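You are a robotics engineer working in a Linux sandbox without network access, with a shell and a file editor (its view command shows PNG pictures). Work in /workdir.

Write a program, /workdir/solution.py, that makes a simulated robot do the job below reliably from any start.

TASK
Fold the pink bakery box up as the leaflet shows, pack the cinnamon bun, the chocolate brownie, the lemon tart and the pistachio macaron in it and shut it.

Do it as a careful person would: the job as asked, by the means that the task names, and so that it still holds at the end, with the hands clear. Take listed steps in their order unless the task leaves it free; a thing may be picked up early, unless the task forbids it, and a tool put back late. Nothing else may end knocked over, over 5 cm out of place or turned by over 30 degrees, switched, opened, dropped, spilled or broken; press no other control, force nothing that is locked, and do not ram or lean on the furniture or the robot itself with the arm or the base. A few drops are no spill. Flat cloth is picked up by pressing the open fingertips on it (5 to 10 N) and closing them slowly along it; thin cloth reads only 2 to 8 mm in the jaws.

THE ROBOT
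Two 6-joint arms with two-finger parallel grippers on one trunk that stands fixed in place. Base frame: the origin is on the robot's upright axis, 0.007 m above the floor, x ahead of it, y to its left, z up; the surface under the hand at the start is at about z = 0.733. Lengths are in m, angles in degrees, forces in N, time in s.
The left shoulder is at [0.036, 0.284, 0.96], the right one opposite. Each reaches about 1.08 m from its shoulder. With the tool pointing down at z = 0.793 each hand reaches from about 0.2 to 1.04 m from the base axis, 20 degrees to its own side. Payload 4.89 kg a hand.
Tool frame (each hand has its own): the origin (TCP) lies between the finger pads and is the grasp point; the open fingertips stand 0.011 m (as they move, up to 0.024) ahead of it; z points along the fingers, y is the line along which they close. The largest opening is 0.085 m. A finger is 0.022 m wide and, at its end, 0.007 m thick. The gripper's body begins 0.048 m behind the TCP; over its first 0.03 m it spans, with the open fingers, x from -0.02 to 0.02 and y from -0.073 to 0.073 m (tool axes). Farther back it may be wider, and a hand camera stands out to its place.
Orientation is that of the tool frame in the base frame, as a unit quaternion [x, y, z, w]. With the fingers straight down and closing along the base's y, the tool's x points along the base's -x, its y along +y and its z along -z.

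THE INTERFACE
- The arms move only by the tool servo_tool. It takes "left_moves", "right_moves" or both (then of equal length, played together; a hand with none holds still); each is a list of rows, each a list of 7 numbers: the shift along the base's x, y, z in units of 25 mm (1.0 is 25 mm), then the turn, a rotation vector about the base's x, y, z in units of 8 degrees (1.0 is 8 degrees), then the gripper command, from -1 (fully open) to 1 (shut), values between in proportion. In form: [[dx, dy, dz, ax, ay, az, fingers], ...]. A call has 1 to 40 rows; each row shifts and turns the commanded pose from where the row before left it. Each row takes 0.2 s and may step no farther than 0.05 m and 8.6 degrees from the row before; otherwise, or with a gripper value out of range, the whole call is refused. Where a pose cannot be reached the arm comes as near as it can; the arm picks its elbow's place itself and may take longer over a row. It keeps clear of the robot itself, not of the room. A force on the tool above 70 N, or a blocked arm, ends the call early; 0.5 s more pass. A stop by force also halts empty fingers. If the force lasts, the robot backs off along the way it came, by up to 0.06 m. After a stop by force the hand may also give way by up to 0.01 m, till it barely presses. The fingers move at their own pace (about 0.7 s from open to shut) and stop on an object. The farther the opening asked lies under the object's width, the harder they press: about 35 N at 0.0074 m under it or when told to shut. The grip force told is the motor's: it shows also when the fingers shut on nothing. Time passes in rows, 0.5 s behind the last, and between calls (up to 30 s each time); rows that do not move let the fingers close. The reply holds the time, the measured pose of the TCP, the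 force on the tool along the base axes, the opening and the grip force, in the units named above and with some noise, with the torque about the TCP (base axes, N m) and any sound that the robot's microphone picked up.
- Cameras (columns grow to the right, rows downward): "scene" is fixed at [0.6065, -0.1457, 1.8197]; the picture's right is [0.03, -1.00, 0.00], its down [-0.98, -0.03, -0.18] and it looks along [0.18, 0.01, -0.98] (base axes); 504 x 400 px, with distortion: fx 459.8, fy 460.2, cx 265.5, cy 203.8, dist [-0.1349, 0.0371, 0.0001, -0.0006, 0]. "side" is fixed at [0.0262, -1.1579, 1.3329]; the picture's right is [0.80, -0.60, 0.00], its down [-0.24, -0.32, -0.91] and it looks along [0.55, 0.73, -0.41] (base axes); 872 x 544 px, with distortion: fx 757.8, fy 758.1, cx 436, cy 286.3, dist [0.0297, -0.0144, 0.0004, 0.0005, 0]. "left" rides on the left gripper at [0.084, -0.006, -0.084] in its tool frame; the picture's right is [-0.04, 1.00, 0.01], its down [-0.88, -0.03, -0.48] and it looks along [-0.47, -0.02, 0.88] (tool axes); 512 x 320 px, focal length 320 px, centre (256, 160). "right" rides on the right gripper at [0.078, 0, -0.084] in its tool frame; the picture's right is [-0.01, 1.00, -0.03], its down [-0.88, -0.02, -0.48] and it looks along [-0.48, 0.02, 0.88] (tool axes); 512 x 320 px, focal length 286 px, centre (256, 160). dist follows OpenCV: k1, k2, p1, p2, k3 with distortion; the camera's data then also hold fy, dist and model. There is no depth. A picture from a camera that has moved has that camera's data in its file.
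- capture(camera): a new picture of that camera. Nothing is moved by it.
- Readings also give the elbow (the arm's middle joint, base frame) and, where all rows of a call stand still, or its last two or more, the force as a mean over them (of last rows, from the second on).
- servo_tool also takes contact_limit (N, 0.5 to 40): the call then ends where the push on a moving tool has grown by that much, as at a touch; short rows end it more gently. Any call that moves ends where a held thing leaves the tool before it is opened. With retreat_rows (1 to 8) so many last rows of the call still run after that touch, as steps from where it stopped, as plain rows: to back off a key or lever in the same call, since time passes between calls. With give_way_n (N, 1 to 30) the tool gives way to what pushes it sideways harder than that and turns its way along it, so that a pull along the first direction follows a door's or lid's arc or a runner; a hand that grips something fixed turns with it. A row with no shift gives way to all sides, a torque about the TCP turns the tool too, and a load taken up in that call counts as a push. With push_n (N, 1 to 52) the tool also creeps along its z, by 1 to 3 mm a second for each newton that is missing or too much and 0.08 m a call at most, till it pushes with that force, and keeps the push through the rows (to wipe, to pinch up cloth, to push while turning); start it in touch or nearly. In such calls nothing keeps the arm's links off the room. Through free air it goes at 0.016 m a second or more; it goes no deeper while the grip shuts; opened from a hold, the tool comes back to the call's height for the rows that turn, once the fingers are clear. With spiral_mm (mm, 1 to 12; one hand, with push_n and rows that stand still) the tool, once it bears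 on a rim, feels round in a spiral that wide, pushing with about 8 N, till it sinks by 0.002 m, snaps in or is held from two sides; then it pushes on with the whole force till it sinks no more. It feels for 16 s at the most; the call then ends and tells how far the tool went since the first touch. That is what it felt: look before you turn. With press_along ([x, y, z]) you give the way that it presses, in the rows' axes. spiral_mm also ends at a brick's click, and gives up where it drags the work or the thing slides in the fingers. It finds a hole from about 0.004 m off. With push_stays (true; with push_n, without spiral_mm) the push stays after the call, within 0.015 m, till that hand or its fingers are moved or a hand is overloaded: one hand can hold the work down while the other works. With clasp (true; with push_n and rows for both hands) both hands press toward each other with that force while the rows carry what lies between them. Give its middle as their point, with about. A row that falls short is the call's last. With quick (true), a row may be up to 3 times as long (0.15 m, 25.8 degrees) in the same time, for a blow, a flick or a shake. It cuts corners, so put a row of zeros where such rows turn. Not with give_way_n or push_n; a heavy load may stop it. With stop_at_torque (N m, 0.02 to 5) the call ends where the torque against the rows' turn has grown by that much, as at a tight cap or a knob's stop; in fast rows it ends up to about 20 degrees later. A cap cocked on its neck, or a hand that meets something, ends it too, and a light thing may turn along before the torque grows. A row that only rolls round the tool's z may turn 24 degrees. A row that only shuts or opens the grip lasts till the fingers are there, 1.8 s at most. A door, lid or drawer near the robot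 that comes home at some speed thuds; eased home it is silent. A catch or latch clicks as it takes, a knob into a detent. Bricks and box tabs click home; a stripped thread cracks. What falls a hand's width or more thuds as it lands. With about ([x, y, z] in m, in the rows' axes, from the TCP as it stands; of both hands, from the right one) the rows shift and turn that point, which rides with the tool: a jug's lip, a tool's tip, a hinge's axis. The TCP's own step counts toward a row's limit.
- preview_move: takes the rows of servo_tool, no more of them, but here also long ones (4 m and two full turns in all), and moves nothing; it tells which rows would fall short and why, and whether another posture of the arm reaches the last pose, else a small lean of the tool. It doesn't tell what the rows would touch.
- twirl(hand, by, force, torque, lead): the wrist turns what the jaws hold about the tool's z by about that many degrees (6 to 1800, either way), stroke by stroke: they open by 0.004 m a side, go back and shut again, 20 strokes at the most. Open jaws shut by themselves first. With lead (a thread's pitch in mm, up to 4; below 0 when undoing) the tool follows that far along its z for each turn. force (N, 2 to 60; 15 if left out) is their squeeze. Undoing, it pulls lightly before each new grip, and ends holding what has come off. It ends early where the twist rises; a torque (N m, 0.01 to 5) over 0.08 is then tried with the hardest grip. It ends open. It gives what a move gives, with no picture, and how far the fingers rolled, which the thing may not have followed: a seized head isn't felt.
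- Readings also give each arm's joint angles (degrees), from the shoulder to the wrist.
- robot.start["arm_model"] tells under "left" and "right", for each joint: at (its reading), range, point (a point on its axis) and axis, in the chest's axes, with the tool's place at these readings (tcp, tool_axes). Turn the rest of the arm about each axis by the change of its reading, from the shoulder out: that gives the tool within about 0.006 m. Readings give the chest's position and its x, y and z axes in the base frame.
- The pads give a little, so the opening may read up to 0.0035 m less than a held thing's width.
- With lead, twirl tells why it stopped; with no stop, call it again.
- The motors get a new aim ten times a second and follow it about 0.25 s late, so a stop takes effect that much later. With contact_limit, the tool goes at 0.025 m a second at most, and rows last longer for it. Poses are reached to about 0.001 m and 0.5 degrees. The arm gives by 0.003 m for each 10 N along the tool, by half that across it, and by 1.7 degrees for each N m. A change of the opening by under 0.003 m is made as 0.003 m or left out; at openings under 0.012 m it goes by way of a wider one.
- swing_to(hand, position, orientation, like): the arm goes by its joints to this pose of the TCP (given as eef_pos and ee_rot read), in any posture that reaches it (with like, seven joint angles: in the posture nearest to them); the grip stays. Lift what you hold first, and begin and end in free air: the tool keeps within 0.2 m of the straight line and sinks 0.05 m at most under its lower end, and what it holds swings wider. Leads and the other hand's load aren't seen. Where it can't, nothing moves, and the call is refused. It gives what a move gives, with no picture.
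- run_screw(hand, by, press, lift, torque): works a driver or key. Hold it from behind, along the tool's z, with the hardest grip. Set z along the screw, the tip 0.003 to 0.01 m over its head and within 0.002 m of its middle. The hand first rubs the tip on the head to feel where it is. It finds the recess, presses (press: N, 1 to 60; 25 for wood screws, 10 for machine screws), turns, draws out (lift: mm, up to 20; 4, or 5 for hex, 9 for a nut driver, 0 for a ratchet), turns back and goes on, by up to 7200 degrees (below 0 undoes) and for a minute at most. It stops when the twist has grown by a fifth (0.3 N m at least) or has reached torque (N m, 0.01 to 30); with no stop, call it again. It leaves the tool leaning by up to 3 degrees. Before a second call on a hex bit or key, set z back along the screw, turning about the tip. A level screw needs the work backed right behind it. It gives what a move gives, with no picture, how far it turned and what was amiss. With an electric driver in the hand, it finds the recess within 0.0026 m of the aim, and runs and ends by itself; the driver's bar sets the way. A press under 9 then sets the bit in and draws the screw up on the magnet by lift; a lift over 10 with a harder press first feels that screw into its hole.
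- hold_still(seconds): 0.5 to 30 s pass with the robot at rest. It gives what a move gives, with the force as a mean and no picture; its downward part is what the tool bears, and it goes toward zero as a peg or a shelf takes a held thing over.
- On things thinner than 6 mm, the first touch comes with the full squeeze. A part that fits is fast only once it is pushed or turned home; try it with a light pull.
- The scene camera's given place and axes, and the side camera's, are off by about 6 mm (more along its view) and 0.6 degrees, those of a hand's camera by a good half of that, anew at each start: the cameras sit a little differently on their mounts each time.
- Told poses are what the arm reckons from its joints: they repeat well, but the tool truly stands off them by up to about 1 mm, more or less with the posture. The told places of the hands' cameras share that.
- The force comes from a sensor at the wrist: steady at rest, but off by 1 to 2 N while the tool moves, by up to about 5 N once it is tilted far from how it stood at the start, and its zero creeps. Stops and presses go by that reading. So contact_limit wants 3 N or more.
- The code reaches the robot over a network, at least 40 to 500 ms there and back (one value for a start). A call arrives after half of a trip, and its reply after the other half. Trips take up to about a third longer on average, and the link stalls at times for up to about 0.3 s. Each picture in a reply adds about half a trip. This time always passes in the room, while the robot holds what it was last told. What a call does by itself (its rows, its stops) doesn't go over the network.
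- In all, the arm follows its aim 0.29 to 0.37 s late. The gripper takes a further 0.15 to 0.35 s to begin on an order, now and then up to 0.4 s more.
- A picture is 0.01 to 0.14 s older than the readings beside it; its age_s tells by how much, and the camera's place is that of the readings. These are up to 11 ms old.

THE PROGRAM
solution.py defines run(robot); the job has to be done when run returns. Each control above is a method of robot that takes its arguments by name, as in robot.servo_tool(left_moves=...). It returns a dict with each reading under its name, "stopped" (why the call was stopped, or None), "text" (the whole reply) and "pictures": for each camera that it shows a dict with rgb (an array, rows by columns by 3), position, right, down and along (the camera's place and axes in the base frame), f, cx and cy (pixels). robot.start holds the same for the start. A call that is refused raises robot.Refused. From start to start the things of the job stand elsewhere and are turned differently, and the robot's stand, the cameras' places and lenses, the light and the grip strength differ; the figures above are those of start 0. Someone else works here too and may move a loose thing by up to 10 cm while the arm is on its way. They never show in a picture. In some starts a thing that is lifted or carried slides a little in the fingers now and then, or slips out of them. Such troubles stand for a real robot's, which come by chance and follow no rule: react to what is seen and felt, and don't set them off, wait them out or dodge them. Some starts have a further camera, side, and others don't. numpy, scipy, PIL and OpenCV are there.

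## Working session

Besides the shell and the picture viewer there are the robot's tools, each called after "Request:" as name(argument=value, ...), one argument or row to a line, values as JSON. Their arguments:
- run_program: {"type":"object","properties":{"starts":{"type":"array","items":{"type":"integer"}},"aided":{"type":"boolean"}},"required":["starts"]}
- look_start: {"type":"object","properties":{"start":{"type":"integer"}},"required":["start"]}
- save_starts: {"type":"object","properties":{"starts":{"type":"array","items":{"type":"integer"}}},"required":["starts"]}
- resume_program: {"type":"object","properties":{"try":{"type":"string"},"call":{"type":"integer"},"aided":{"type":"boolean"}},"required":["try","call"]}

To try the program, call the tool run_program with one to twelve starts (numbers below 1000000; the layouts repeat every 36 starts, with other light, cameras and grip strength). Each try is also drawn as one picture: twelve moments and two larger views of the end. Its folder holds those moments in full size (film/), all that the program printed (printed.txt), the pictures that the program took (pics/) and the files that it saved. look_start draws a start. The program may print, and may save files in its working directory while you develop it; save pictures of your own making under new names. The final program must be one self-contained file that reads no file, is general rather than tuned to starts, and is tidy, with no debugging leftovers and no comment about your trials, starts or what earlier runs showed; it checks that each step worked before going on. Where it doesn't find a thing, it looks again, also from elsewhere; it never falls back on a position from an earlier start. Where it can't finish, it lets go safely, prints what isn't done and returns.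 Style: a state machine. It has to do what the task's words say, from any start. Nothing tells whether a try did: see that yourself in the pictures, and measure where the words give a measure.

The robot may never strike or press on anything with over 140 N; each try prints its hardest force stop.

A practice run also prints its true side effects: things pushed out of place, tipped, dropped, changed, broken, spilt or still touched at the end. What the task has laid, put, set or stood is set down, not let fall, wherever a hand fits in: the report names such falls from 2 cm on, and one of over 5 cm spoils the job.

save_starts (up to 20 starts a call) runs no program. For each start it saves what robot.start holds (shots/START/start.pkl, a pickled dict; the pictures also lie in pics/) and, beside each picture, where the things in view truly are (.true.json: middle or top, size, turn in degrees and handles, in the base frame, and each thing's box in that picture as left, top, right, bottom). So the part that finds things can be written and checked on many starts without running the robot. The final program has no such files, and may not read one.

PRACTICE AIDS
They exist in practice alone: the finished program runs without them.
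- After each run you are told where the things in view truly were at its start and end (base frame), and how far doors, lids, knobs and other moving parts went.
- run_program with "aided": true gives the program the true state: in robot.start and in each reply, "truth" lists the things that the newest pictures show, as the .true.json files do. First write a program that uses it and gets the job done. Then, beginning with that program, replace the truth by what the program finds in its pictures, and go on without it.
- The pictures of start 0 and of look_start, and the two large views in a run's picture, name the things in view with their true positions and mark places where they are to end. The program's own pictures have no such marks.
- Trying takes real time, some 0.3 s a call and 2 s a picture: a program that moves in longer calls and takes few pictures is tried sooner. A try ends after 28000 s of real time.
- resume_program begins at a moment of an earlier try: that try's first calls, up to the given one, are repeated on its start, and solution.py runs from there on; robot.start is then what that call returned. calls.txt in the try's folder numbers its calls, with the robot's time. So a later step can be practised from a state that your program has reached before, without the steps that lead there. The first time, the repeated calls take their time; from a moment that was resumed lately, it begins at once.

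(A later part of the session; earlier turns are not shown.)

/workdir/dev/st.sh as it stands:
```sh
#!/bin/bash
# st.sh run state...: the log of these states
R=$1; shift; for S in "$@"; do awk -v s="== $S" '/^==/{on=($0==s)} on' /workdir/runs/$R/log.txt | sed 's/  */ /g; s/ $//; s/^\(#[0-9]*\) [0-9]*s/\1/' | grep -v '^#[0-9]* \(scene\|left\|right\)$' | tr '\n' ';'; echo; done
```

Request:
run_program(
  starts=[31,32,35,41,53,58,60,62,69,72],
  aided=true,
)

```text
start 31: the program ran to its end; ended at 1235 s after 512 calls; force stops 0; side effects: none; picture: runs/057_start31/film.png
truly, at the start (base frame, m): pink bakery box middle [0.835, -0.16, 0.751], turned -174.0 degrees; cinnamon bun middle [0.84, 0.175, 0.776], turned 65.0 degrees; pink bakery box inside top [0.835, -0.162, 0.752], turned -174.0 degrees; chocolate brownie middle [0.763, 0.175, 0.773], turned -80.0 degrees; lemon tart middle [0.687, 0.133, 0.771], turned -72.0 degrees; pistachio macaron middle [0.906, 0.194, 0.773], turned -30.0 degrees; pink bakery box right back ear middle [0.734, -0.288, 0.751], turned to 0.0 degrees (shut 90.0, open 0.0); pink bakery box right side middle [0.722, -0.171, 0.751], turned to 0.0 degrees (shut 90.0, open 0.0); walnut serving board middle [0.8, 0.168, 0.755], turned -89.0 degrees; pink bakery box back wall middle [0.847, -0.278, 0.751], turned to -0.0 degrees (shut 90.0, open 0.0); pink bakery box right lid wing middle [0.756, -0.404, 0.751], turned to 0.0 degrees (shut 90.0, open 0.0); pink bakery box right front ear middle [0.711, -0.054, 0.751], turned to -0.0 degrees (shut 90.0, open 0.0); pink bakery box lid middle [0.858, -0.39, 0.751], turned to 0.0 degrees (shut 90.0, open 0.0); pink bakery box front wall middle [0.823, -0.042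, 0.751], turned to -0.0 degrees (shut 90.0, open 0.0); pink bakery box left back ear middle [0.959, -0.266, 0.751], turned to 0.0 degrees (shut 90.0, open 0.0); pink bakery box wall top middle [0.82, -0.013, 0.751], turned to -0.0 degrees (shut 90.0, open 0.0)
truly, at the end (base frame, m): pink bakery box middle [0.792, -0.113, 0.751], turned 168.0 degrees; cinnamon bun middle [0.815, -0.151, 0.767], turned 65.0 degrees; pink bakery box inside top [0.792, -0.115, 0.752], turned 168.0 degrees; chocolate brownie middle [0.767, -0.068, 0.765], turned -58.0 degrees; lemon tart middle [0.834, -0.082, 0.762], turned -71.0 degrees; pistachio macaron middle [0.752, -0.139, 0.764], turned -30.0 degrees
truly, parts that move: pink bakery box right back ear turns from 90 (shut) to 0 (open) degrees: 0 at the start, -2.2 to 163.8 on the way, 89.5 at the end; pink bakery box right side turns from 90 (shut) to 0 (open) degrees: 0 at the start, 0 to 135.5 on the way, 90.5 at the end; pink bakery box back wall turns from 90 (shut) to 0 (open) degrees: -0 at the start, -2.3 to 88.8 on the way, 87.6 at the end; pink bakery box right lid wing turns from 90 (shut) to 0 (open) degrees: 0 at the start, 0 to 166.1 on the way, 98.7 at the end; pink bakery box right front ear turns from 90 (shut) to 0 (open) degrees: -0 at the start, -2.2 to 155 on the way, 89.6 at the end; pink bakery box lid turns from 90 (shut) to 0 (open) degrees: 0 at the start, -1.5 to 92.4 on the way, 92.4 at the end; pink bakery box front wall turns from 90 (shut) to 0 (open) degrees: -0 at the start, -0 to 90.3 on the way, 89.5 at the end; pink bakery box left back ear turns from 90 (shut) to 0 (open) degrees: 0 at the start, -1.7 to 163.4 on the way, 92.2 at the end
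The box is folded, packed and shut.

start 32: the program ran to its end; ended at 1263 s after 505 calls; force stops 0; side effects: none; picture: runs/057_start32/film.png
truly, at the start (base frame, m): pink bakery box middle [0.804, -0.297, 0.748], turned -178.0 degrees; cinnamon bun middle [0.797, 0.006, 0.771], turned 67.0 degrees; pink bakery box inside top [0.804, -0.298, 0.75], turned -178.0 degrees; chocolate brownie middle [0.864, 0.054, 0.77], turned 147.0 degrees; lemon tart middle [0.949, 0.053, 0.769], turned 67.0 degrees; pistachio macaron middle [0.991, 0.099, 0.771], turned 175.0 degrees; pink bakery box right side middle [0.691, -0.3, 0.748], turned to 0.0 degrees (shut 90.0, open 0.0); pink bakery box right back ear middle [0.694, -0.417, 0.748], turned to 0.0 degrees (shut 90.0, open 0.0); pink bakery box right front ear middle [0.688, -0.182, 0.748], turned to -0.0 degrees (shut 90.0, open 0.0); pink bakery box back wall middle [0.807, -0.415, 0.748], turned to -0.0 degrees (shut 90.0, open 0.0); dish cloth middle [0.92, 0.488, 0.908], its own corners [[0.847, 0.562, 0.908], [0.848, 0.558, 0.909], [0.999, 0.549, 0.909], [0.998, 0.55, 0.908]], 52% lying open; pink bakery box front wall middle [0.801, -0.178, 0.748], turned to -0.0 degrees (shut 90.0, open 0.0); pink bakery box wall top middle [0.8, -0.149, 0.748], turned to -0.0 degrees (shut 90.0, open 0.0); pink bakery box right lid wing middle [0.707, -0.534, 0.748], turned to 0.0 degrees (shut 90.0, open 0.0); pink bakery box inner wall middle [0.799, -0.119, 0.748], turned to -0.0 degrees (shut 90.0, open 0.0); pink bakery box lid middle [0.81, -0.528, 0.748], turned to 0.0 degrees (shut 90.0, open 0.0)
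truly, at the end (base frame, m): pink bakery box middle [0.765, -0.225, 0.748], turned 171.0 degrees; cinnamon bun middle [0.802, -0.194, 0.763], turned 66.0 degrees; pink bakery box inside top [0.765, -0.227, 0.75], turned 171.0 degrees; chocolate brownie middle [0.724, -0.254, 0.762], turned -114.0 degrees; lemon tart middle [0.736, -0.178, 0.761], turned 142.0 degrees; pistachio macaron middle [0.792, -0.263, 0.763], turned 146.0 degrees; pink bakery box right back ear middle [0.695, -0.304, 0.775], turned to 89.7 degrees (shut 90.0, open 0.0)
truly, parts that move: pink bakery box right side turns from 90 (shut) to 0 (open) degrees: 0 at the start, 0 to 135.5 on the way, 89.3 at the end; pink bakery box right back ear turns from 90 (shut) to 0 (open) degrees: 0 at the start, -2.1 to 163.1 on the way, 89.7 at the end; pink bakery box right front ear turns from 90 (shut) to 0 (open) degrees: -0 at the start, -2.1 to 155.6 on the way, 89.6 at the end; pink bakery box back wall turns from 90 (shut) to 0 (open) degrees: -0 at the start, -2.3 to 90.2 on the way, 87.7 at the end; pink bakery box front wall turns from 90 (shut) to 0 (open) degrees: -0 at the start, -0 to 90.3 on the way, 89.6 at the end; pink bakery box wall top turns from 90 (shut) to 0 (open) degrees: -0 at the start, -0.2 to 80.9 on the way, 78.1 at the end; pink bakery box right lid wing turns from 90 (shut) to 0 (open) degrees: 0 at the start, 0 to 171.6 on the way, 102.1 at the end; pink bakery box inner wall turns from 90 (shut) to 0 (open) degrees: -0 at the start, -0 to 115.3 on the way, 101 at the end
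The box is folded, packed and shut.

start 35: the program ran to its end; ended at 1172 s after 533 calls; force stops 0; side effects: none; picture: runs/057_start35/film.png
truly, at the start (base frame, m): pink bakery box middle [0.837, -0.173, 0.747], turned 180.0 degrees; cinnamon bun middle [0.823, 0.148, 0.772], turned 49.0 degrees; pink bakery box inside top [0.837, -0.174, 0.748], turned 180.0 degrees; chocolate brownie middle [0.754, 0.115, 0.771], turned -54.0 degrees; lemon tart middle [0.876, 0.104, 0.768], turned -74.0 degrees; pistachio macaron middle [0.962, 0.113, 0.772], turned 128.0 degrees; pink bakery box right side middle [0.724, -0.172, 0.747], turned to 0.0 degrees (shut 90.0, open 0.0); pink bakery box right back ear middle [0.723, -0.29, 0.747], turned to 0.0 degrees (shut 90.0, open 0.0); pink bakery box right front ear middle [0.724, -0.055, 0.747], turned to -0.0 degrees (shut 90.0, open 0.0); walnut serving board middle [0.857, 0.114, 0.752], turned -92.0 degrees; pink bakery box right lid wing middle [0.733, -0.407, 0.747], turned to 0.0 degrees (shut 90.0, open 0.0)
truly, at the end (base frame, m): pink bakery box middle [0.766, -0.153, 0.747], turned 174.0 degrees; cinnamon bun middle [0.8, -0.12, 0.762], turned 49.0 degrees; pink bakery box inside top [0.765, -0.155, 0.748], turned 174.0 degrees; chocolate brownie middle [0.736, -0.114, 0.761], turned -51.0 degrees; lemon tart middle [0.728, -0.186, 0.758], turned -59.0 degrees; pistachio macaron middle [0.795, -0.191, 0.762], turned 128.0 degrees
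truly, parts that move: pink bakery box right side turns from 90 (shut) to 0 (open) degrees: 0 at the start, 0 to 134.1 on the way, 90 at the end; pink bakery box right back ear turns from 90 (shut) to 0 (open) degrees: 0 at the start, 0 to 164.3 on the way, 89.5 at the end; pink bakery box right front ear turns from 90 (shut) to 0 (open) degrees: -0 at the start, -0 to 156.1 on the way, 89.6 at the end; pink bakery box right lid wing turns from 90 (shut) to 0 (open) degrees: 0 at the start, 0 to 171.2 on the way, 101.8 at the end; pink bakery box back wall turns from 90 (shut) to 0 (open) degrees: -0 at the start, -1.6 to 88.7 on the way, 87.7 at the end; pink bakery box lid turns from 90 (shut) to 0 (open) degrees: 0 at the start, -1.5 to 92.9 on the way, 92.9 at the end; pink bakery box left back ear turns from 90 (shut) to 0 (open) degrees: 0 at the start, -2.9 to 161.5 on the way, 91.8 at the end; pink bakery box left side turns from 90 (shut) to 0 (open) degrees: 0 at the start, 0 to 135.9 on the way, 90.5 at the end
The box is folded, packed and shut.

start 41: the program ran to its end; ended at 1299 s after 540 calls; force stops 0; side effects: none; picture: runs/057_start41/film.png
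truly, at the start (base frame, m): pink bakery box middle [0.773, -0.283, 0.749], turned 170.0 degrees; cinnamon bun middle [0.734, 0.072, 0.774], turned 88.0 degrees; pink bakery box inside top [0.772, -0.285, 0.751], turned 170.0 degrees; chocolate brownie middle [0.815, 0.092, 0.772], turned -44.0 degrees; lemon tart middle [0.883, 0.049, 0.77], turned 157.0 degrees; pistachio macaron middle [0.951, 0.074, 0.773], turned -67.0 degrees; pink bakery box right back ear middle [0.64, -0.379, 0.749], turned to 0.0 degrees (shut 90.0, open 0.0); pink bakery box right side middle [0.661, -0.263, 0.749], turned to 0.0 degrees (shut 90.0, open 0.0); pink bakery box right lid wing middle [0.63, -0.496, 0.749], turned to 0.0 degrees (shut 90.0, open 0.0); pink bakery box back wall middle [0.752, -0.4, 0.749], turned to -0.0 degrees (shut 90.0, open 0.0); pink bakery box right front ear middle [0.683, -0.147, 0.749], turned to -0.0 degrees (shut 90.0, open 0.0); pink bakery box lid middle [0.731, -0.511, 0.749], turned to 0.0 degrees (shut 90.0, open 0.0); walnut serving board middle [0.836, 0.074, 0.754], turned -89.0 degrees; pink bakery box front wall middle [0.794, -0.167, 0.749], turned to -0.0 degrees (shut 90.0, open 0.0); pink bakery box wall top middle [0.799, -0.138, 0.749], turned to -0.0 degrees (shut 90.0, open 0.0); pink bakery box lid flap middle [0.712, -0.618, 0.749], turned to 0.0 degrees (shut 90.0, open 0.0)
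truly, at the end (base frame, m): pink bakery box middle [0.738, -0.19, 0.749], turned 176.0 degrees; cinnamon bun middle [0.708, -0.148, 0.764], turned 87.0 degrees; pink bakery box inside top [0.738, -0.192, 0.751], turned 176.0 degrees; chocolate brownie middle [0.701, -0.225, 0.762], turned -139.0 degrees; lemon tart middle [0.776, -0.156, 0.761], turned -173.0 degrees; pistachio macaron middle [0.769, -0.228, 0.763], turned -97.0 degrees; pink bakery box right back ear middle [0.675, -0.275, 0.775], turned to 89.5 degrees (shut 90.0, open 0.0)
truly, parts that move: pink bakery box right back ear turns from 90 (shut) to 0 (open) degrees: 0 at the start, 0 to 166.6 on the way, 89.5 at the end; pink bakery box right side turns from 90 (shut) to 0 (open) degrees: 0 at the start, 0 to 134.1 on the way, 90.7 at the end; pink bakery box right lid wing turns from 90 (shut) to 0 (open) degrees: 0 at the start, 0 to 170.1 on the way, 101.2 at the end; pink bakery box back wall turns from 90 (shut) to 0 (open) degrees: -0 at the start, -1.9 to 89.6 on the way, 87.7 at the end; pink bakery box right front ear turns from 90 (shut) to 0 (open) degrees: -0 at the start, -0 to 156.2 on the way, 89.6 at the end; pink bakery box lid turns from 90 (shut) to 0 (open) degrees: 0 at the start, -1.5 to 92.5 on the way, 92.5 at the end; pink bakery box front wall turns from 90 (shut) to 0 (open) degrees: -0 at the start, -0 to 90.4 on the way, 89.5 at the end; pink bakery box wall top turns from 90 (shut) to 0 (open) degrees: -0 at the start, -0.1 to 85.4 on the way, 83.4 at the end
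The box is folded, packed and shut.

start 53: the program ran to its end; ended at 1319 s after 496 calls; force stops 0; side effects: none; picture: runs/057_start53/film.png
truly, at the start (base frame, m): pink bakery box middle [0.758, -0.191, 0.732], turned 173.0 degrees; cinnamon bun middle [0.622, 0.155, 0.759], turned 42.0 degrees; pink bakery box inside top [0.758, -0.192, 0.734], turned 173.0 degrees; chocolate brownie middle [0.718, 0.156, 0.756], turned -91.0 degrees; lemon tart middle [0.781, 0.13, 0.755], turned 11.0 degrees; pistachio macaron middle [0.853, 0.13, 0.757], turned 37.0 degrees; pink bakery box right side middle [0.646, -0.177, 0.732], turned to 0.0 degrees (shut 90.0, open 0.0); pink bakery box right back ear middle [0.632, -0.294, 0.732], turned to 0.0 degrees (shut 90.0, open 0.0); pink bakery box right front ear middle [0.66, -0.06, 0.732], turned to -0.0 degrees (shut 90.0, open 0.0); pink bakery box back wall middle [0.744, -0.308, 0.732], turned to -0.0 degrees (shut 90.0, open 0.0); pink bakery box front wall middle [0.773, -0.073, 0.732], turned to -0.0 degrees (shut 90.0, open 0.0); pink bakery box right lid wing middle [0.628, -0.411, 0.732], turned to 0.0 degrees (shut 90.0, open 0.0); pink bakery box wall top middle [0.776, -0.044, 0.732], turned to -0.0 degrees (shut 90.0, open 0.0); pink bakery box lid middle [0.731, -0.42, 0.732], turned to 0.0 degrees (shut 90.0, open 0.0); pink bakery box left side middle [0.871, -0.204, 0.732], turned to 0.0 degrees (shut 90.0, open 0.0); pink bakery box inner wall middle [0.78, -0.014, 0.732], turned to -0.0 degrees (shut 90.0, open 0.0)
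truly, at the end (base frame, m): pink bakery box middle [0.735, -0.2, 0.732], turned 179.0 degrees; cinnamon bun middle [0.77, -0.161, 0.749], turned 43.0 degrees; pink bakery box inside top [0.735, -0.201, 0.734], turned 179.0 degrees; chocolate brownie middle [0.702, -0.16, 0.746], turned -46.0 degrees; lemon tart middle [0.7, -0.235, 0.745], turned 101.0 degrees; pistachio macaron middle [0.77, -0.236, 0.748], turned 8.0 degrees; pink bakery box right back ear middle [0.676, -0.287, 0.759], turned to 89.6 degrees (shut 90.0, open 0.0)
truly, parts that move: pink bakery box right side turns from 90 (shut) to 0 (open) degrees: 0 at the start, 0 to 134.5 on the way, 89.4 at the end; pink bakery box right back ear turns from 90 (shut) to 0 (open) degrees: 0 at the start, -0.5 to 162.1 on the way, 89.6 at the end; pink bakery box right front ear turns from 90 (shut) to 0 (open) degrees: -0 at the start, -0.6 to 157.6 on the way, 89.6 at the end; pink bakery box back wall turns from 90 (shut) to 0 (open) degrees: -0 at the start, -1.3 to 90 on the way, 87.7 at the end; pink bakery box front wall turns from 90 (shut) to 0 (open) degrees: -0 at the start, -0 to 90.4 on the way, 89.6 at the end; pink bakery box right lid wing turns from 90 (shut) to 0 (open) degrees: 0 at the start, 0 to 171.7 on the way, 102.2 at the end; pink bakery box wall top turns from 90 (shut) to 0 (open) degrees: -0 at the start, -0.2 to 82.1 on the way, 79.9 at the end; pink bakery box lid turns from 90 (shut) to 0 (open) degrees: 0 at the start, -1.6 to 93 on the way, 93 at the end
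The box is folded, packed and shut.

start 58: the program ran to its end; ended at 1165 s after 531 calls; force stops 0; side effects: none; picture: runs/057_start58/film.png
truly, at the start (base frame, m): pink bakery box middle [0.732, -0.444, 0.745], turned 163.0 degrees; cinnamon bun middle [0.798, -0.075, 0.767], turned -37.0 degrees; pink bakery box inside top [0.731, -0.445, 0.746], turned 163.0 degrees; chocolate brownie middle [0.739, -0.076, 0.767], turned -175.0 degrees; lemon tart middle [0.845, -0.18, 0.765], turned -87.0 degrees; pistachio macaron middle [0.928, -0.181, 0.768], turned -60.0 degrees; pink bakery box right back ear middle [0.589, -0.524, 0.745], turned to 0.0 degrees (shut 90.0, open 0.0); pink bakery box right side middle [0.623, -0.411, 0.745], turned to 0.0 degrees (shut 90.0, open 0.0); pink bakery box back wall middle [0.697, -0.557, 0.745], turned to -0.0 degrees (shut 90.0, open 0.0); pink bakery box right lid wing middle [0.565, -0.639, 0.745], turned to 0.0 degrees (shut 90.0, open 0.0); pink bakery box lid middle [0.665, -0.665, 0.745], turned to 0.0 degrees (shut 90.0, open 0.0); pink bakery box left back ear middle [0.806, -0.589, 0.745], turned to 0.0 degrees (shut 90.0, open 0.0); pink bakery box right front ear middle [0.657, -0.299, 0.745], turned to -0.0 degrees (shut 90.0, open 0.0); walnut serving board middle [0.835, -0.132, 0.749], turned -122.0 degrees; pink bakery box left lid wing middle [0.762, -0.698, 0.745], turned to 0.0 degrees (shut 90.0, open 0.0); pink bakery box lid flap middle [0.634, -0.769, 0.745], turned to 0.0 degrees (shut 90.0, open 0.0)
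truly, at the end (base frame, m): pink bakery box middle [0.689, -0.347, 0.745], turned 161.0 degrees; cinnamon bun middle [0.671, -0.304, 0.759], turned -82.0 degrees; pink bakery box inside top [0.689, -0.349, 0.746], turned 161.0 degrees; chocolate brownie middle [0.734, -0.325, 0.759], turned 116.0 degrees; lemon tart middle [0.648, -0.37, 0.757], turned -87.0 degrees; pistachio macaron middle [0.709, -0.391, 0.76], turned -61.0 degrees; pink bakery box right back ear middle [0.607, -0.413, 0.771], turned to 89.7 degrees (shut 90.0, open 0.0); pink bakery box back wall middle [0.66, -0.435, 0.771], turned to 87.7 degrees (shut 90.0, open 0.0); pink bakery box right lid wing middle [0.613, -0.326, 0.776], turned to 96.2 degrees (shut 90.0, open 0.0); pink bakery box right side middle [0.607, -0.32, 0.771], turned to 89.3 degrees (shut 90.0, open 0.0); pink bakery box lid middle [0.687, -0.354, 0.797], turned to 92.7 degrees (shut 90.0, open 0.0); pink bakery box left back ear middle [0.716, -0.45, 0.771], turned to 89.7 degrees (shut 90.0, open 0.0)
truly, parts that move: pink bakery box right back ear turns from 90 (shut) to 0 (open) degrees: 0 at the start, 0 to 159.9 on the way, 89.7 at the end; pink bakery box right side turns from 90 (shut) to 0 (open) degrees: 0 at the start, 0 to 130.9 on the way, 89.3 at the end; pink bakery box back wall turns from 90 (shut) to 0 (open) degrees: -0 at the start, -2.4 to 90.3 on the way, 87.7 at the end; pink bakery box right lid wing turns from 90 (shut) to 0 (open) degrees: 0 at the start, 0 to 161.9 on the way, 96.2 at the end; pink bakery box lid turns from 90 (shut) to 0 (open) degrees: 0 at the start, -1.4 to 92.7 on the way, 92.7 at the end; pink bakery box left back ear turns from 90 (shut) to 0 (open) degrees: 0 at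 the start, -2.9 to 162.4 on the way, 89.7 at the end; pink bakery box right front ear turns from 90 (shut) to 0 (open) degrees: -0 at the start, -0 to 156.7 on the way, 89.6 at the end; pink bakery box left lid wing turns from 90 (shut) to 0 (open) degrees: 0 at the start, 0 to 167.5 on the way, 99.5 at the end
The box is folded, packed and shut.

start 60: the program ran to its end; ended at 1228 s after 510 calls; force stops 0; side effects: none; picture: runs/057_start60/film.png
truly, at the start (base frame, m): pink bakery box middle [0.782, -0.394, 0.736], turned 171.0 degrees; cinnamon bun middle [0.796, -0.068, 0.76], turned -71.0 degrees; pink bakery box inside top [0.781, -0.395, 0.737], turned 171.0 degrees; chocolate brownie middle [0.719, -0.12, 0.759], turned 82.0 degrees; lemon tart middle [0.827, -0.127, 0.756], turned 94.0 degrees; pistachio macaron middle [0.929, -0.094, 0.759], turned -114.0 degrees; pink bakery box right back ear middle [0.651, -0.491, 0.736], turned to 0.0 degrees (shut 90.0, open 0.0); pink bakery box right lid wing middle [0.642, -0.609, 0.736], turned to 0.0 degrees (shut 90.0, open 0.0); pink bakery box right side middle [0.67, -0.375, 0.736], turned to 0.0 degrees (shut 90.0, open 0.0); pink bakery box back wall middle [0.763, -0.51, 0.736], turned to -0.0 degrees (shut 90.0, open 0.0); pink bakery box lid middle [0.744, -0.622, 0.736], turned to 0.0 degrees (shut 90.0, open 0.0); walnut serving board middle [0.817, -0.103, 0.74], turned -92.0 degrees; pink bakery box right front ear middle [0.689, -0.259, 0.736], turned to -0.0 degrees (shut 90.0, open 0.0); pink bakery box lid flap middle [0.727, -0.729, 0.736], turned to 0.0 degrees (shut 90.0, open 0.0); pink bakery box left back ear middle [0.874, -0.528, 0.736], turned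 to 0.0 degrees (shut 90.0, open 0.0); pink bakery box left lid wing middle [0.845, -0.642, 0.736], turned to 0.0 degrees (shut 90.0, open 0.0)
truly, at the end (base frame, m): pink bakery box middle [0.72, -0.349, 0.736], turned 170.0 degrees; cinnamon bun middle [0.696, -0.306, 0.751], turned -71.0 degrees; pink bakery box inside top [0.72, -0.351, 0.737], turned 170.0 degrees; chocolate brownie middle [0.76, -0.317, 0.75], turned 35.0 degrees; lemon tart middle [0.749, -0.39, 0.747], turned 93.0 degrees; pistachio macaron middle [0.681, -0.378, 0.75], turned -9.0 degrees; pink bakery box right back ear middle [0.649, -0.427, 0.763], turned to 89.6 degrees (shut 90.0, open 0.0); pink bakery box right lid wing middle [0.643, -0.34, 0.768], turned to 100.3 degrees (shut 90.0, open 0.0); pink bakery box right side middle [0.635, -0.334, 0.763], turned to 89.3 degrees (shut 90.0, open 0.0); pink bakery box back wall middle [0.705, -0.441, 0.763], turned to 87.7 degrees (shut 90.0, open 0.0); pink bakery box lid middle [0.719, -0.356, 0.788], turned to 92.6 degrees (shut 90.0, open 0.0)
truly, parts that move: pink bakery box right back ear turns from 90 (shut) to 0 (open) degrees: 0 at the start, 0 to 160.3 on the way, 89.6 at the end; pink bakery box right lid wing turns from 90 (shut) to 0 (open) degrees: 0 at the start, 0 to 168.6 on the way, 100.3 at the end; pink bakery box right side turns from 90 (shut) to 0 (open) degrees: 0 at the start, 0 to 130.5 on the way, 89.3 at the end; pink bakery box back wall turns from 90 (shut) to 0 (open) degrees: -0 at the start, -2 to 89.9 on the way, 87.7 at the end; pink bakery box lid turns from 90 (shut) to 0 (open) degrees: 0 at the start, -2 to 92.6 on the way, 92.6 at the end; pink bakery box right front ear turns from 90 (shut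) to 0 (open) degrees: -0 at the start, -0 to 156.5 on the way, 89.6 at the end; pink bakery box lid flap turns from 90 (shut) to 0 (open) degrees: 0 at the start, 0 to 100.5 on the way, 87.1 at the end; pink bakery box left back ear turns from 90 (shut) to 0 (open) degrees: 0 at the start, -1.4 to 164.5 on the way, 93 at the end
The box is folded, packed and shut.

start 62: the program ran to its end; ended at 1188 s after 482 calls; force stops 0; side effects: none; picture: runs/057_start62/film.png
truly, at the start (base frame, m): pink bakery box middle [0.797, -0.155, 0.742], turned -169.0 degrees; cinnamon bun middle [0.898, 0.186, 0.766], turned 11.0 degrees; pink bakery box inside top [0.797, -0.156, 0.743], turned -169.0 degrees; chocolate brownie middle [0.734, 0.179, 0.764], turned -30.0 degrees; lemon tart middle [0.83, 0.158, 0.761], turned 105.0 degrees; pistachio macaron middle [0.668, 0.118, 0.765], turned -97.0 degrees; pink bakery box right back ear middle [0.709, -0.292, 0.742], turned to 0.0 degrees (shut 90.0, open 0.0); pink bakery box right lid wing middle [0.741, -0.405, 0.742], turned to 0.0 degrees (shut 90.0, open 0.0); walnut serving board middle [0.781, 0.168, 0.746], turned -86.0 degrees; dish cloth middle [0.72, 0.606, 0.902], its own corners [[0.633, 0.662, 0.901], [0.634, 0.658, 0.903], [0.783, 0.683, 0.903], [0.782, 0.684, 0.901]], 52% lying open; pink bakery box back wall middle [0.82, -0.271, 0.742], turned to -0.0 degrees (shut 90.0, open 0.0); pink bakery box lid middle [0.841, -0.382, 0.742], turned to 0.0 degrees (shut 90.0, open 0.0); pink bakery box right side middle [0.686, -0.176, 0.742], turned to 0.0 degrees (shut 90.0, open 0.0); pink bakery box lid flap middle [0.862, -0.488, 0.742], turned to 0.0 degrees (shut 90.0,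 open 0.0); pink bakery box left lid wing middle [0.943, -0.366, 0.742], turned to 0.0 degrees (shut 90.0, open 0.0); pink bakery box left back ear middle [0.93, -0.249, 0.742], turned to 0.0 degrees (shut 90.0, open 0.0)
truly, at the end (base frame, m): pink bakery box middle [0.772, -0.154, 0.742], turned 174.0 degrees; cinnamon bun middle [0.735, -0.186, 0.758], turned 11.0 degrees; pink bakery box inside top [0.772, -0.156, 0.743], turned 174.0 degrees; chocolate brownie middle [0.808, -0.122, 0.756], turned -51.0 degrees; lemon tart middle [0.802, -0.193, 0.753], turned 105.0 degrees; pistachio macaron middle [0.742, -0.113, 0.757], turned -98.0 degrees; dish cloth middle [0.72, 0.606, 0.902], its own corners [[0.633, 0.662, 0.901], [0.634, 0.658, 0.903], [0.783, 0.683, 0.903], [0.782, 0.684, 0.901]], 52% lying open
truly, parts that move: pink bakery box right back ear turns from 90 (shut) to 0 (open) degrees: 0 at the start, -1.2 to 162 on the way, 89.6 at the end; pink bakery box right lid wing turns from 90 (shut) to 0 (open) degrees: 0 at the start, 0 to 171.7 on the way, 102.1 at the end; pink bakery box back wall turns from 90 (shut) to 0 (open) degrees: -0 at the start, -1.6 to 89.9 on the way, 87.7 at the end; pink bakery box lid turns from 90 (shut) to 0 (open) degrees: 0 at the start, -1.5 to 92.6 on the way, 92.6 at the end; pink bakery box right side turns from 90 (shut) to 0 (open) degrees: 0 at the start, 0 to 134.8 on the way, 89.3 at the end; pink bakery box lid flap turns from 90 (shut) to 0 (open) degrees: 0 at the start, 0 to 99 on the way, 87.1 at the end; pink bakery box left lid wing turns from 90 (shut) to 0 (open) degrees: 0 at the start, 0 to 170.1 on the way, 101.3 at the end; pink bakery box left back ear turns from 90 (shut) to 0 (open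) degrees: 0 at the start, -2.2 to 164.1 on the way, 92.3 at the end
The box is folded, packed and shut.

start 69: the program ran to its end; ended at 1083 s after 492 calls; force stops 0; side effects: none; picture: runs/057_start69/film.png
truly, at the start (base frame, m): pink bakery box middle [0.825, -0.148, 0.741], turned -172.0 degrees; cinnamon bun middle [0.67, 0.186, 0.766], turned 103.0 degrees; pink bakery box inside top [0.825, -0.149, 0.742], turned -172.0 degrees; chocolate brownie middle [0.75, 0.207, 0.763], turned -27.0 degrees; lemon tart middle [0.838, 0.159, 0.763], turned 117.0 degrees; pistachio macaron middle [0.92, 0.216, 0.764], turned 138.0 degrees; walnut serving board middle [0.796, 0.194, 0.745], turned -92.0 degrees; dish cloth middle [0.715, 0.623, 0.901], its own corners [[0.626, 0.675, 0.9], [0.627, 0.672, 0.902], [0.775, 0.702, 0.902], [0.774, 0.703, 0.9]], 52% lying open; pink bakery box right side middle [0.713, -0.164, 0.741], turned to 0.0 degrees (shut 90.0, open 0.0); pink bakery box right back ear middle [0.73, -0.28, 0.741], turned to 0.0 degrees (shut 90.0, open 0.0); pink bakery box right front ear middle [0.696, -0.047, 0.741], turned to -0.0 degrees (shut 90.0, open 0.0); pink bakery box inner wall middle [0.799, 0.028, 0.741], turned to -0.0 degrees (shut 90.0, open 0.0); pink bakery box back wall middle [0.842, -0.265, 0.741], turned to -0.0 degrees (shut 90.0, open 0.0); pink bakery box front wall middle [0.808, -0.03, 0.741], turned to -0.0 degrees (shut 90.0, open 0.0); pink bakery box wall top middle [0.803, -0.001, 0.741], turned to -0.0 degrees (shut 90.0, open 0.0); pink bakery box right lid wing middle [0.757, -0.395, 0.741], turned to 0.0 degrees (shut 90.0, open 0.0)
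truly, at the end (base frame, m): pink bakery box middle [0.801, -0.063, 0.741], turned 167.0 degrees; cinnamon bun middle [0.775, -0.019, 0.756], turned 103.0 degrees; pink bakery box inside top [0.8, -0.064, 0.742], turned 167.0 degrees; chocolate brownie middle [0.84, -0.033, 0.754], turned -58.0 degrees; lemon tart middle [0.759, -0.09, 0.753], turned 117.0 degrees; pistachio macaron middle [0.823, -0.103, 0.755], turned 137.0 degrees; dish cloth middle [0.715, 0.623, 0.901], its own corners [[0.626, 0.675, 0.9], [0.627, 0.672, 0.902], [0.775, 0.702, 0.902], [0.774, 0.703, 0.9]], 52% lying open
truly, parts that move: pink bakery box right side turns from 90 (shut) to 0 (open) degrees: 0 at the start, 0 to 132.7 on the way, 89.3 at the end; pink bakery box right back ear turns from 90 (shut) to 0 (open) degrees: 0 at the start, 0 to 163.4 on the way, 89.6 at the end; pink bakery box right front ear turns from 90 (shut) to 0 (open) degrees: -0 at the start, -0 to 154.4 on the way, 89.6 at the end; pink bakery box inner wall turns from 90 (shut) to 0 (open) degrees: -0 at the start, -0 to 115.8 on the way, 97.2 at the end; pink bakery box back wall turns from 90 (shut) to 0 (open) degrees: -0 at the start, -0.8 to 89.7 on the way, 87.7 at the end; pink bakery box front wall turns from 90 (shut) to 0 (open) degrees: -0 at the start, -0 to 90.3 on the way, 89.5 at the end; pink bakery box wall top turns from 90 (shut) to 0 (open) degrees: -0 at the start, -0.2 to 83.9 on the way, 81.9 at the end; pink bakery box right lid wing turns from 90 (shut) to 0 (open) degrees: 0 at the start, 0 to 168.8 on the way, 100.2 at the end
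The box is folded, packed and shut.

start 72: the program ran to its end; ended at 989 s after 414 calls; force stops 0; side effects: bake macaron broken; picture: runs/057_start72/film.png
truly, at the start (base frame, m): pink bakery box middle [0.749, -0.244, 0.734], turned 167.0 degrees; cinnamon bun middle [0.841, 0.051, 0.758], turned -176.0 degrees; pink bakery box inside top [0.748, -0.246, 0.736], turned 167.0 degrees; chocolate brownie middle [0.775, 0.102, 0.756], turned -14.0 degrees; lemon tart middle [0.697, 0.066, 0.755], turned -113.0 degrees; pistachio macaron middle [0.918, 0.107, 0.757], turned 52.0 degrees; pink bakery box right back ear middle [0.613, -0.334, 0.734], turned to 0.0 degrees (shut 90.0, open 0.0); pink bakery box right side middle [0.638, -0.219, 0.734], turned to 0.0 degrees (shut 90.0, open 0.0); pink bakery box back wall middle [0.723, -0.359, 0.734], turned to -0.0 degrees (shut 90.0, open 0.0); pink bakery box right lid wing middle [0.597, -0.451, 0.734], turned to 0.0 degrees (shut 90.0, open 0.0); pink bakery box right front ear middle [0.664, -0.105, 0.734], turned to -0.0 degrees (shut 90.0, open 0.0); walnut serving board middle [0.817, 0.088, 0.738], turned -91.0 degrees; pink bakery box lid middle [0.698, -0.47, 0.734], turned to 0.0 degrees (shut 90.0, open 0.0); dish cloth middle [0.85, 0.523, 0.894], its own corners [[0.777, 0.597, 0.894], [0.778, 0.593, 0.895], [0.929, 0.585, 0.895], [0.928, 0.586, 0.894]], 52% lying open; pink bakery box front wall middle [0.775, -0.129, 0.734], turned to -0.0 degrees (shut 90.0, open 0.0); pink bakery box wall top middle [0.781, -0.1, 0.734], turned to -0.0 degrees (shut 90.0, open 0.0)
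truly, at the end (base frame, m): pink bakery box middle [0.763, -0.155, 0.734], turned 177.0 degrees; cinnamon bun middle [0.841, 0.051, 0.758], turned -176.0 degrees; pink bakery box inside top [0.763, -0.157, 0.736], turned 177.0 degrees; chocolate brownie middle [0.775, 0.102, 0.756], turned -14.0 degrees; lemon tart middle [0.697, 0.066, 0.755], turned -113.0 degrees; pistachio macaron middle [-8.575, -6.435, -59.994], turned 52.0 degrees; pink bakery box right lid wing middle [0.672, -0.334, 0.844], turned to 93.3 degrees (shut 90.0, open 0.0); pink bakery box lid flap middle [0.748, -0.413, 0.908], turned to 47.8 degrees (shut 90.0, open 0.0); pink bakery box lid middle [0.751, -0.351, 0.827], turned to 5.9 degrees (shut 90.0, open 0.0)
truly, parts that move: pink bakery box right back ear turns from 90 (shut) to 0 (open) degrees: 0 at the start, -0.1 to 162.7 on the way, 96.3 at the end; pink bakery box right side turns from 90 (shut) to 0 (open) degrees: 0 at the start, 0 to 134.2 on the way, 90.3 at the end; pink bakery box back wall turns from 90 (shut) to 0 (open) degrees: -0 at the start, -3.3 to 37.8 on the way, 37.8 at the end; pink bakery box right lid wing turns from 90 (shut) to 0 (open) degrees: 0 at the start, 0 to 156.6 on the way, 93.3 at the end; pink bakery box right front ear turns from 90 (shut) to 0 (open) degrees: -0 at the start, -0.1 to 154.3 on the way, 89.6 at the end; pink bakery box lid turns from 90 (shut) to 0 (open) degrees: 0 at the start, -1.5 to 18.9 on the way, 5.9 at the end; pink bakery box front wall turns from 90 (shut) to 0 (open) degrees: -0 at the start, -0.1 to 90.3 on the way, 89.5 at the end; pink bakery box wall top turns from 90 (shut) to 0 (open) degrees: -0 at the start, -0.1 to 83.2 on the way, 81.3 at the end
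Could not pack the pastry: the pistachio macaron is not seen in the tray.
Could not find the pastries: the pistachio macaron is nowhere to be seen.
Could not find the pastries: the pistachio macaron is nowhere to be seen.
Could not find the pastries: the pistachio macaron is nowhere to be seen.
Could not find the pastries: the pistachio macaron is nowhere to be seen.
Not done: find the pastries, choose a pastry, pick the pastry up, pack the pastry, check the contents, lower the lid, shut the lid.
```

```bash
cd /workdir; python3 dev/cs.py 057 | cut -c1-520; dev/st.sh 057_start72 choose_pastry pick_pastry_up pack_pastry | cut -c1-1800
```

```text
--- 057_start31 81 80 87 86 87 85 31 97 97 b38 47 45 48 b1 99 100 b39 |mac l0 m12 .83(0,-1) g48/2.2 |bun l-12 m12 .70(3,-3) g48/1.5 |bro r22 m12 .82(0,-2) g41/1.0 |tar l22 m11 .74(-1,-2) g48/0.7 <shut_lid#492 ~96 [1,-1,1 0 0] RBE90 BW88 LID92 LBE92 FLAP87 bun(31,-33,18) brownie(-34,38,16) tart(35,39,13) macaron(-33,-35,15)> err4@turn_far_front_ear
--- 057_start32 81 80 88 88 85 85 30 96 97 b40 46 46 52 b2 103 103 b42 |mac l30 m10 .84(0,1) g43/2.4 |tar r30 m10 .80(-2,-2) g48/1.2 |bro r30 m10 .79(-2,-3) g44/0.4 |bun r-12 m10 .63(2,1) g45/1.4 <shut_lid#485 ~96 [1,-2,0 -1 0] RBE90 BW88 LID92 LBE91 FLAP87 bun(33,34,17) brownie(-35,-37,16) tart(-35,40,15) macaron(33,-35,17)> err5@raise_lid
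--- 057_start35 80 81 86 87 86 85 29 96 98 b40 46 48 47 b1 103 102 b40 |mac l-12 m11 .71(-2,-2) g45/1.7 |tar l0 m11 .87(0,-2) g45/2.2 |bun l30 m11 .74(1,1) g46/1.8 |bro r22 m10 .81(-1,0) g40/2.9 <shut_lid#513 ~97 [3,-2,0 -1 0] RBE90 BW88 LID93 LBE92 FLAP87 bun(34,34,17) brownie(-30,35,16) tart(-32,-38,13) macaron(35,-37,17)> err4@lock_front
--- 057_start41 80 81 86 88 85 86 30 96 99 b38 42~53 43 49 b1 102 101 b39 |mac l22 m12 .75(0,0) g44/2.5 |tar l30 m12 .67(0,1) g47/1.2 |bro r22 m12 .82(-1,0) g41/0.7 |bun r22 m12 .81(3,-1) g46/0.7 <shut_lid#520 ~96 [1,0,0 0 0] RBE90 BW88 LID92 FLAP87 LBE93 bun(-32,39,17) brownie(-34,-38,15) tart(36,36,14) macaron(34,-36,16)> err3@bend_near_wing
--- 057_start53 80 81 87 88 85 87 28 96 96 b38 48 50 50 b1 103 102 b40 |mac l22 m12 .82(-2,0) g48/3.7 |tar r12 m12 .85(1,0) g50/1.0 |bro r30 m12 .82(1,0) g41/1.4 |bun l22 m12 .68(-1,1) g49/1.0 <shut_lid#476 ~94 [3,-1,0 -1 0] RBE90 BW88 LID93 FLAP87 LBE91 bun(37,38,18) brownie(-31,39,15) tart(-32,-36,14) macaron(38,-37,17)> err4@lock_front
--- 057_start58 78 81 87 85 88 86 32 96 95 b37 47 47 47 b-0 97 100 b37 |mac r0 m10 .76(0,-1) g44/3.9 |tar r12 m10 .61(-1,-1) g51/1.4 |bun r22 m10 .66(-1,-2) g44/1.8 |bro r22 m10 .82(-1,-1) g38/1.9 <shut_lid#511 ~96 [0,0,1 0 0] RBE90 BW88 LID93 LBE90 FLAP87 bun(-31,35,16) brownie(35,35,16) tart(-32,-35,14) macaron(33,-35,17)> err4@check_contents
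--- 057_start60 77 80 86 86 86 86 30 98 95 b39 44 42 50 b0 101 102 b38 |mac r12 m11 .91(1,-2) g46/2.3 |tar r0 m11 .88(-2,0) g44/2.1 |bun r30 m11 .74(-1,0) g52/1.2 |bro r22 m11 .88(0,0) g44/1.6 <shut_lid#490 ~96 [1,-1,1 0 0] RBE90 BW88 LID93 FLAP87 LBE93 bun(-29,37,17) brownie(35,37,16) tart(37,-37,13) macaron(-32,-36,16)> err3@lock_front
--- 057_start62 80 81 87 87 85 86 31 98 96 b40 48 42 49 b0 103 102 b36 |bun l0 m13 .75(0,-1) g46/1.5 |tar l-12 m13 .80(-1,-2) g49/1.1 |bro l30 m13 .84(-1,1) g44/1.6 |mac r22 m13 .88(1,-1) g49/2.1 <shut_lid#462 ~99 [2,-4,0 -1 0] RBE90 BW88 LID93 FLAP87 LBE92 bun(-32,-39,18) brownie(34,32,16) tart(35,-40,13) macaron(-32,34,17)> err6@raise_lid
--- 057_start69 79 80 85 86 84 84 28 95 97 b39 48 46 49 b1 101 101 b39 |mac l-12 m12 .77(1,-2) g42/1.2 |tar l12 m12 .81(1,0) g50/1.5 |bro l30 m12 .83(-2,1) g44/1.3 |bun r22 m12 .75(1,1) g49/1.1 <shut_lid#472 ~97 [3,-3,1 0 0] RBE90 BW88 LID92 LBE92 FLAP87 bun(-32,34,17) brownie(34,34,15) tart(-32,-39,14) macaron(33,-38,16)> err4@lock_front
--- 057_start72 80 80 87 86 86 84 28 97 96 b37 49 42 48 b1 93 100 b37 |mac l-12 m12 .73(1,-1) g44/1.4 <pack_pastry#332 0.22(8973,6807) FAILED the pistachio macaron is not seen in the tray [-2,-1,0 0 0] macaron(-8944,-6833,-60727)> <find_pastries#347 FAILED the pistachio macaron is nowhere to be seen [-1,-2,0 0 0]> <find_pastries#365 FAILED the pistachio macaron is nowhere to be seen> <find_pastries#383 FAILED the pistachio macaron is nowhere to be seen [-1,-1,0 0 0]> <find_pastries#401 FAILED the pistachio macaron 
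== choose_pastry;#297 L(127,278,117) F(0,1,-2) g66/0;#298 L(127,278,92) F(0,1,-1) g66/0; spot macaron left 0.73 139,268,12 (1,-1);choose_pastry#296 macaron l-12 m12 0.73(1,-1);
== pick_pastry_up;#300 L(134,272,65) F(0,1,-1) g66/0 leg(-2,258,-231);#301 L(140,267,25) F(0,1,-1) g66/0;#302 L(141,267,21) F(0,1,-1) g52/0;#303 L(141,267,21) F(0,1,-1) g52/0;#304 L(141,267,21) F(0,1,-1) g51/0;#305 L(141,267,21) F(0,2,-1) g51/0;#306 L(141,267,21) F(0,1,-1) g50/0;#307 L(141,267,21) F(0,1,-1) g50/0;#308 L(141,267,21) F(0,1,-1) g50/0;#309 L(141,267,21) F(0,1,-1) g50/0;#310 L(141,267,21) F(0,1,-1) g48/0;#311 L(141,267,21) F(0,1,-1) g48/0;#312 L(141,267,21) F(0,1,-1) g48/0;#313 L(141,267,21) F(0,2,-1) g48/0;#314 L(141,267,21) F(0,1,-1) g48/0;#315 L(141,267,21) F(0,1,-1) g48/0;#316 L(141,267,20) F(0,1,-1) g46/0;#317 L(141,267,20) F(0,1,-1) g46/0;#318 L(141,267,20) F(0,1,-1) g46/0;#319 L(141,267,20) F(0,2,-1) g46/0;#320 L(141,267,20) F(0,1,-1) g46/0;#321 L(141,267,20) F(0,1,-1) g46/0;#322 L(141,267,20) F(0,1,-1) g46/0;#323 L(141,267,20) F(0,1,-1) g46/0;#324 L(141,267,20) F(0,1,-1) g44/0;#325 L(141,267,20) F(0,1,-1) g44/0;#326 L(141,267,20) F(0,1,-1) g44/0;#327 L(141,267,20) F(0,2,-1) g44/0;#328 L(141,267,20) F(0,1,-1) g44/2;#329 L(141,267,20) F(0,1,-1) g44/2;#330 L(141,267,20) F(0,1,-1) g44/2;#331 L(141,267,20) F(0,1,-1) g44/2;#332 L(141,267,20) F(0,1,-1) g44/1;pick_pastry_up#299 g44/1.4 leg(-2,258,-231);
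== pack_pastry;#333 L(141,267,78) F(0,1,-1) g44/2 macaron(139,268,82);#334 L(35,-37,78) F(0,1,-2) g44/1 macaron(32,-36,81);#335 L(35,-37,18) F(0,1,-1) g44/1 macaron(32,-36,23);#336 L(35,-37,11) F(0,1,0) g44/1 STOP macaron(32,-36,16);#337 L(35,-37,14) F(0,1,-1) g56/0 heard: crash macaron(-8955,-6818,-60727);#338 L(29,-33,102) F(1,1,-2) g56/0;#339 L(-34,24,190) F(0,1,-1) g85/0; locate 1,0,0 -0.1 share 0.98 [-2,-1,0 0 0]; spot macaron left 0.22 28,-26,3 (8973,6807); FAILED the pistachio macaron is not seen in the tray;pack_pastry#332 0.22(8973,6807) FAILED the pistachio macaron is not seen in the tray [-2,-1,0 0 0] macaron(-8944,-6833,-60727);#341 L(-35,24,190) F(0,0,-1) g85/0 [-2,-1,0 0 0];#342 L(-394,461,277) F(0,0,-1) g85/0;#344 L(-34,24,190) F(0,0,-1) g85/0 [0,-2,0 0 0]; locate 1,0,0 -0.2 share 0.97 [-1,-1,0 0 0];#346 L(-35,24,190) F(0,0,-1) g85/0 [-1,-1,0 0 0];#347 L(-392,461,277) F(0,0,-1) g85/0;
```

```bash
cd /workdir; grep -l crash runs/*/log.txt; grep -h -A1 -E "F\(.*(STOP )?macaron\(-?[0-9]+,-?[0-9]+,1[4-8]\)" runs/04[5-9]*/log.txt runs/05*/log.txt | grep -E "macaron\(" | grep -v pack_ | grep -v "g85\|g0/\|g66" | sed 's/  */ /g; s/^#[0-9]* [0-9]*s//' | awk '{print $2,$3,$4}' | sed 's/macaron.*//' | tr '\n' ';' | cut -c1-1500; cat dev/x_grip.py | head -60
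```

```text
runs/057_start72/log.txt
F(-1,1,1) g44/5 STOP;F(0,1,2) g45/4 STOP;F(0,-1,1) g44/4 STOP;F(0,1,2) g46/7 STOP;F(0,2,-1) g48/5 STOP;F(-2,0,-1) g44/4 STOP;F(0,-1,1) g49/5 ;F(0,1,2) g48/2 ;F(1,1,1) g43/3 ;F(0,-1,2) g46/6 ;F(1,1,2) g45/2 ;F(0,1,2) g48/3 ;F(2,-2,2) g43/4 STOP;F(0,0,1) g46/4 STOP;F(0,0,2) g46/3 ;F(0,0,2) g49/3 STOP;F(-1,1,2) g48/2 ;F(1,0,1) g44/2 STOP;F(0,1,4) g47/1 BW35;F(1,0,0) g46/4 STOP;F(-1,0,1) g49/4 ;F(-1,-1,2) g45/2 ;F(0,-1,1) g48/2 ;F(1,-1,3) g44/2 ;F(0,0,1) g46/1 STOP;F(-1,-1,3) g44/2 ;F(2,1,2) g48/2 ;F(0,1,2) g49/2 ;F(2,0,1) g45/3 STOP;F(-1,0,1) g49/2 STOP;F(-1,0,1) g48/3 STOP;F(0,0,2) g49/1 ;F(1,0,2) g50/2 ;F(0,0,0) g48/2 STOP;F(0,1,3) g43/2 ;F(1,0,1) g45/2 ;F(0,0,3) g44/2 ;F(0,2,2) g48/3 ;F(0,0,1) g44/4 STOP;F(-1,1,2) g46/2 ;F(0,1,0) g49/2 STOP;F(-1,1,2) g42/2 ;F(0,1,0) g44/1 STOP;F(0,1,-1) g56/0 heard:;

def log(*a, end='\n'):
    with open('log.txt', 'a') as f: print(*a, file=f, end=end)

def run(robot):
    A = Arms(robot); T = {t['name']: t for t in robot.start['truth']}
    table = T['pink bakery box']['centre'][2] * 1000 - 1.5
    A.frame = Frame((0, 0, table)); h = 'left'
    A.travel('right', Pose(A.frame.from_base(PARKING['right']), stance(0), OPEN))
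    P = {n: Frame([*np.array(T[n]['centre'][:2]) * 1000, table + 12], T[n]['yaw']) for n in PASTRIES}
    def rd(tag=''):
        log(f"{tag}{A.gap(h) - A.aims[h].gap:+.1f}/{A.squeeze(h):.1f}" + ('S' if A.reading['stopped'] else ''), end=' ')
    def still(n):
        for _ in range(n): A.move(h, Pose(), carrying=True); rd()
    def step(*s):
        t = A.reading['clock']; A.move(h, *[Pose(gap=A.aims[h].gap + x) for x in s], carrying=True); rd(f'| {A.aims[h].gap:.1f} {A.reading["clock"] - t:.1f}s ')
    for n, p in PASTRIES.items():
        if not p.soft: continue
        foot = A.frame.from_base(P[n].origin); others = np.vstack([pastry_points(PASTRIES[o], P[o], A.frame) for o in P if o != n])
        takes = P[n].yaw + np.arange(0, 360, 90) if p.square else HEADINGS
        m, lean, take = max((min(m, 8) - abs(l) / 12 - abs(r) / 200, l, t) for l in LEANS for m, r, t in zip(*rate_grasps(A.frame, h, p, foot, takes, l, p.width + 20, others), takes))
        g = grasp(p, foot, take, lean)._replace(gap=p.width + 20); w = T[n]['size'][0] * 1000
        log('\n==', n, T[n]['size'], lean)
        A.travel(h, shifted(drawn_back(g, 70), 40 * W), drawn_back(g, 42), g._replace(rows=6))
        for k in range(REPEAT):
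            trial(locals()); A.move(h, Pose(gap=w + 12, rows=2)); log('')
        A.move(h, drawn_back(g, 42), shifted(drawn_back(g, 70), 60 * W))
```

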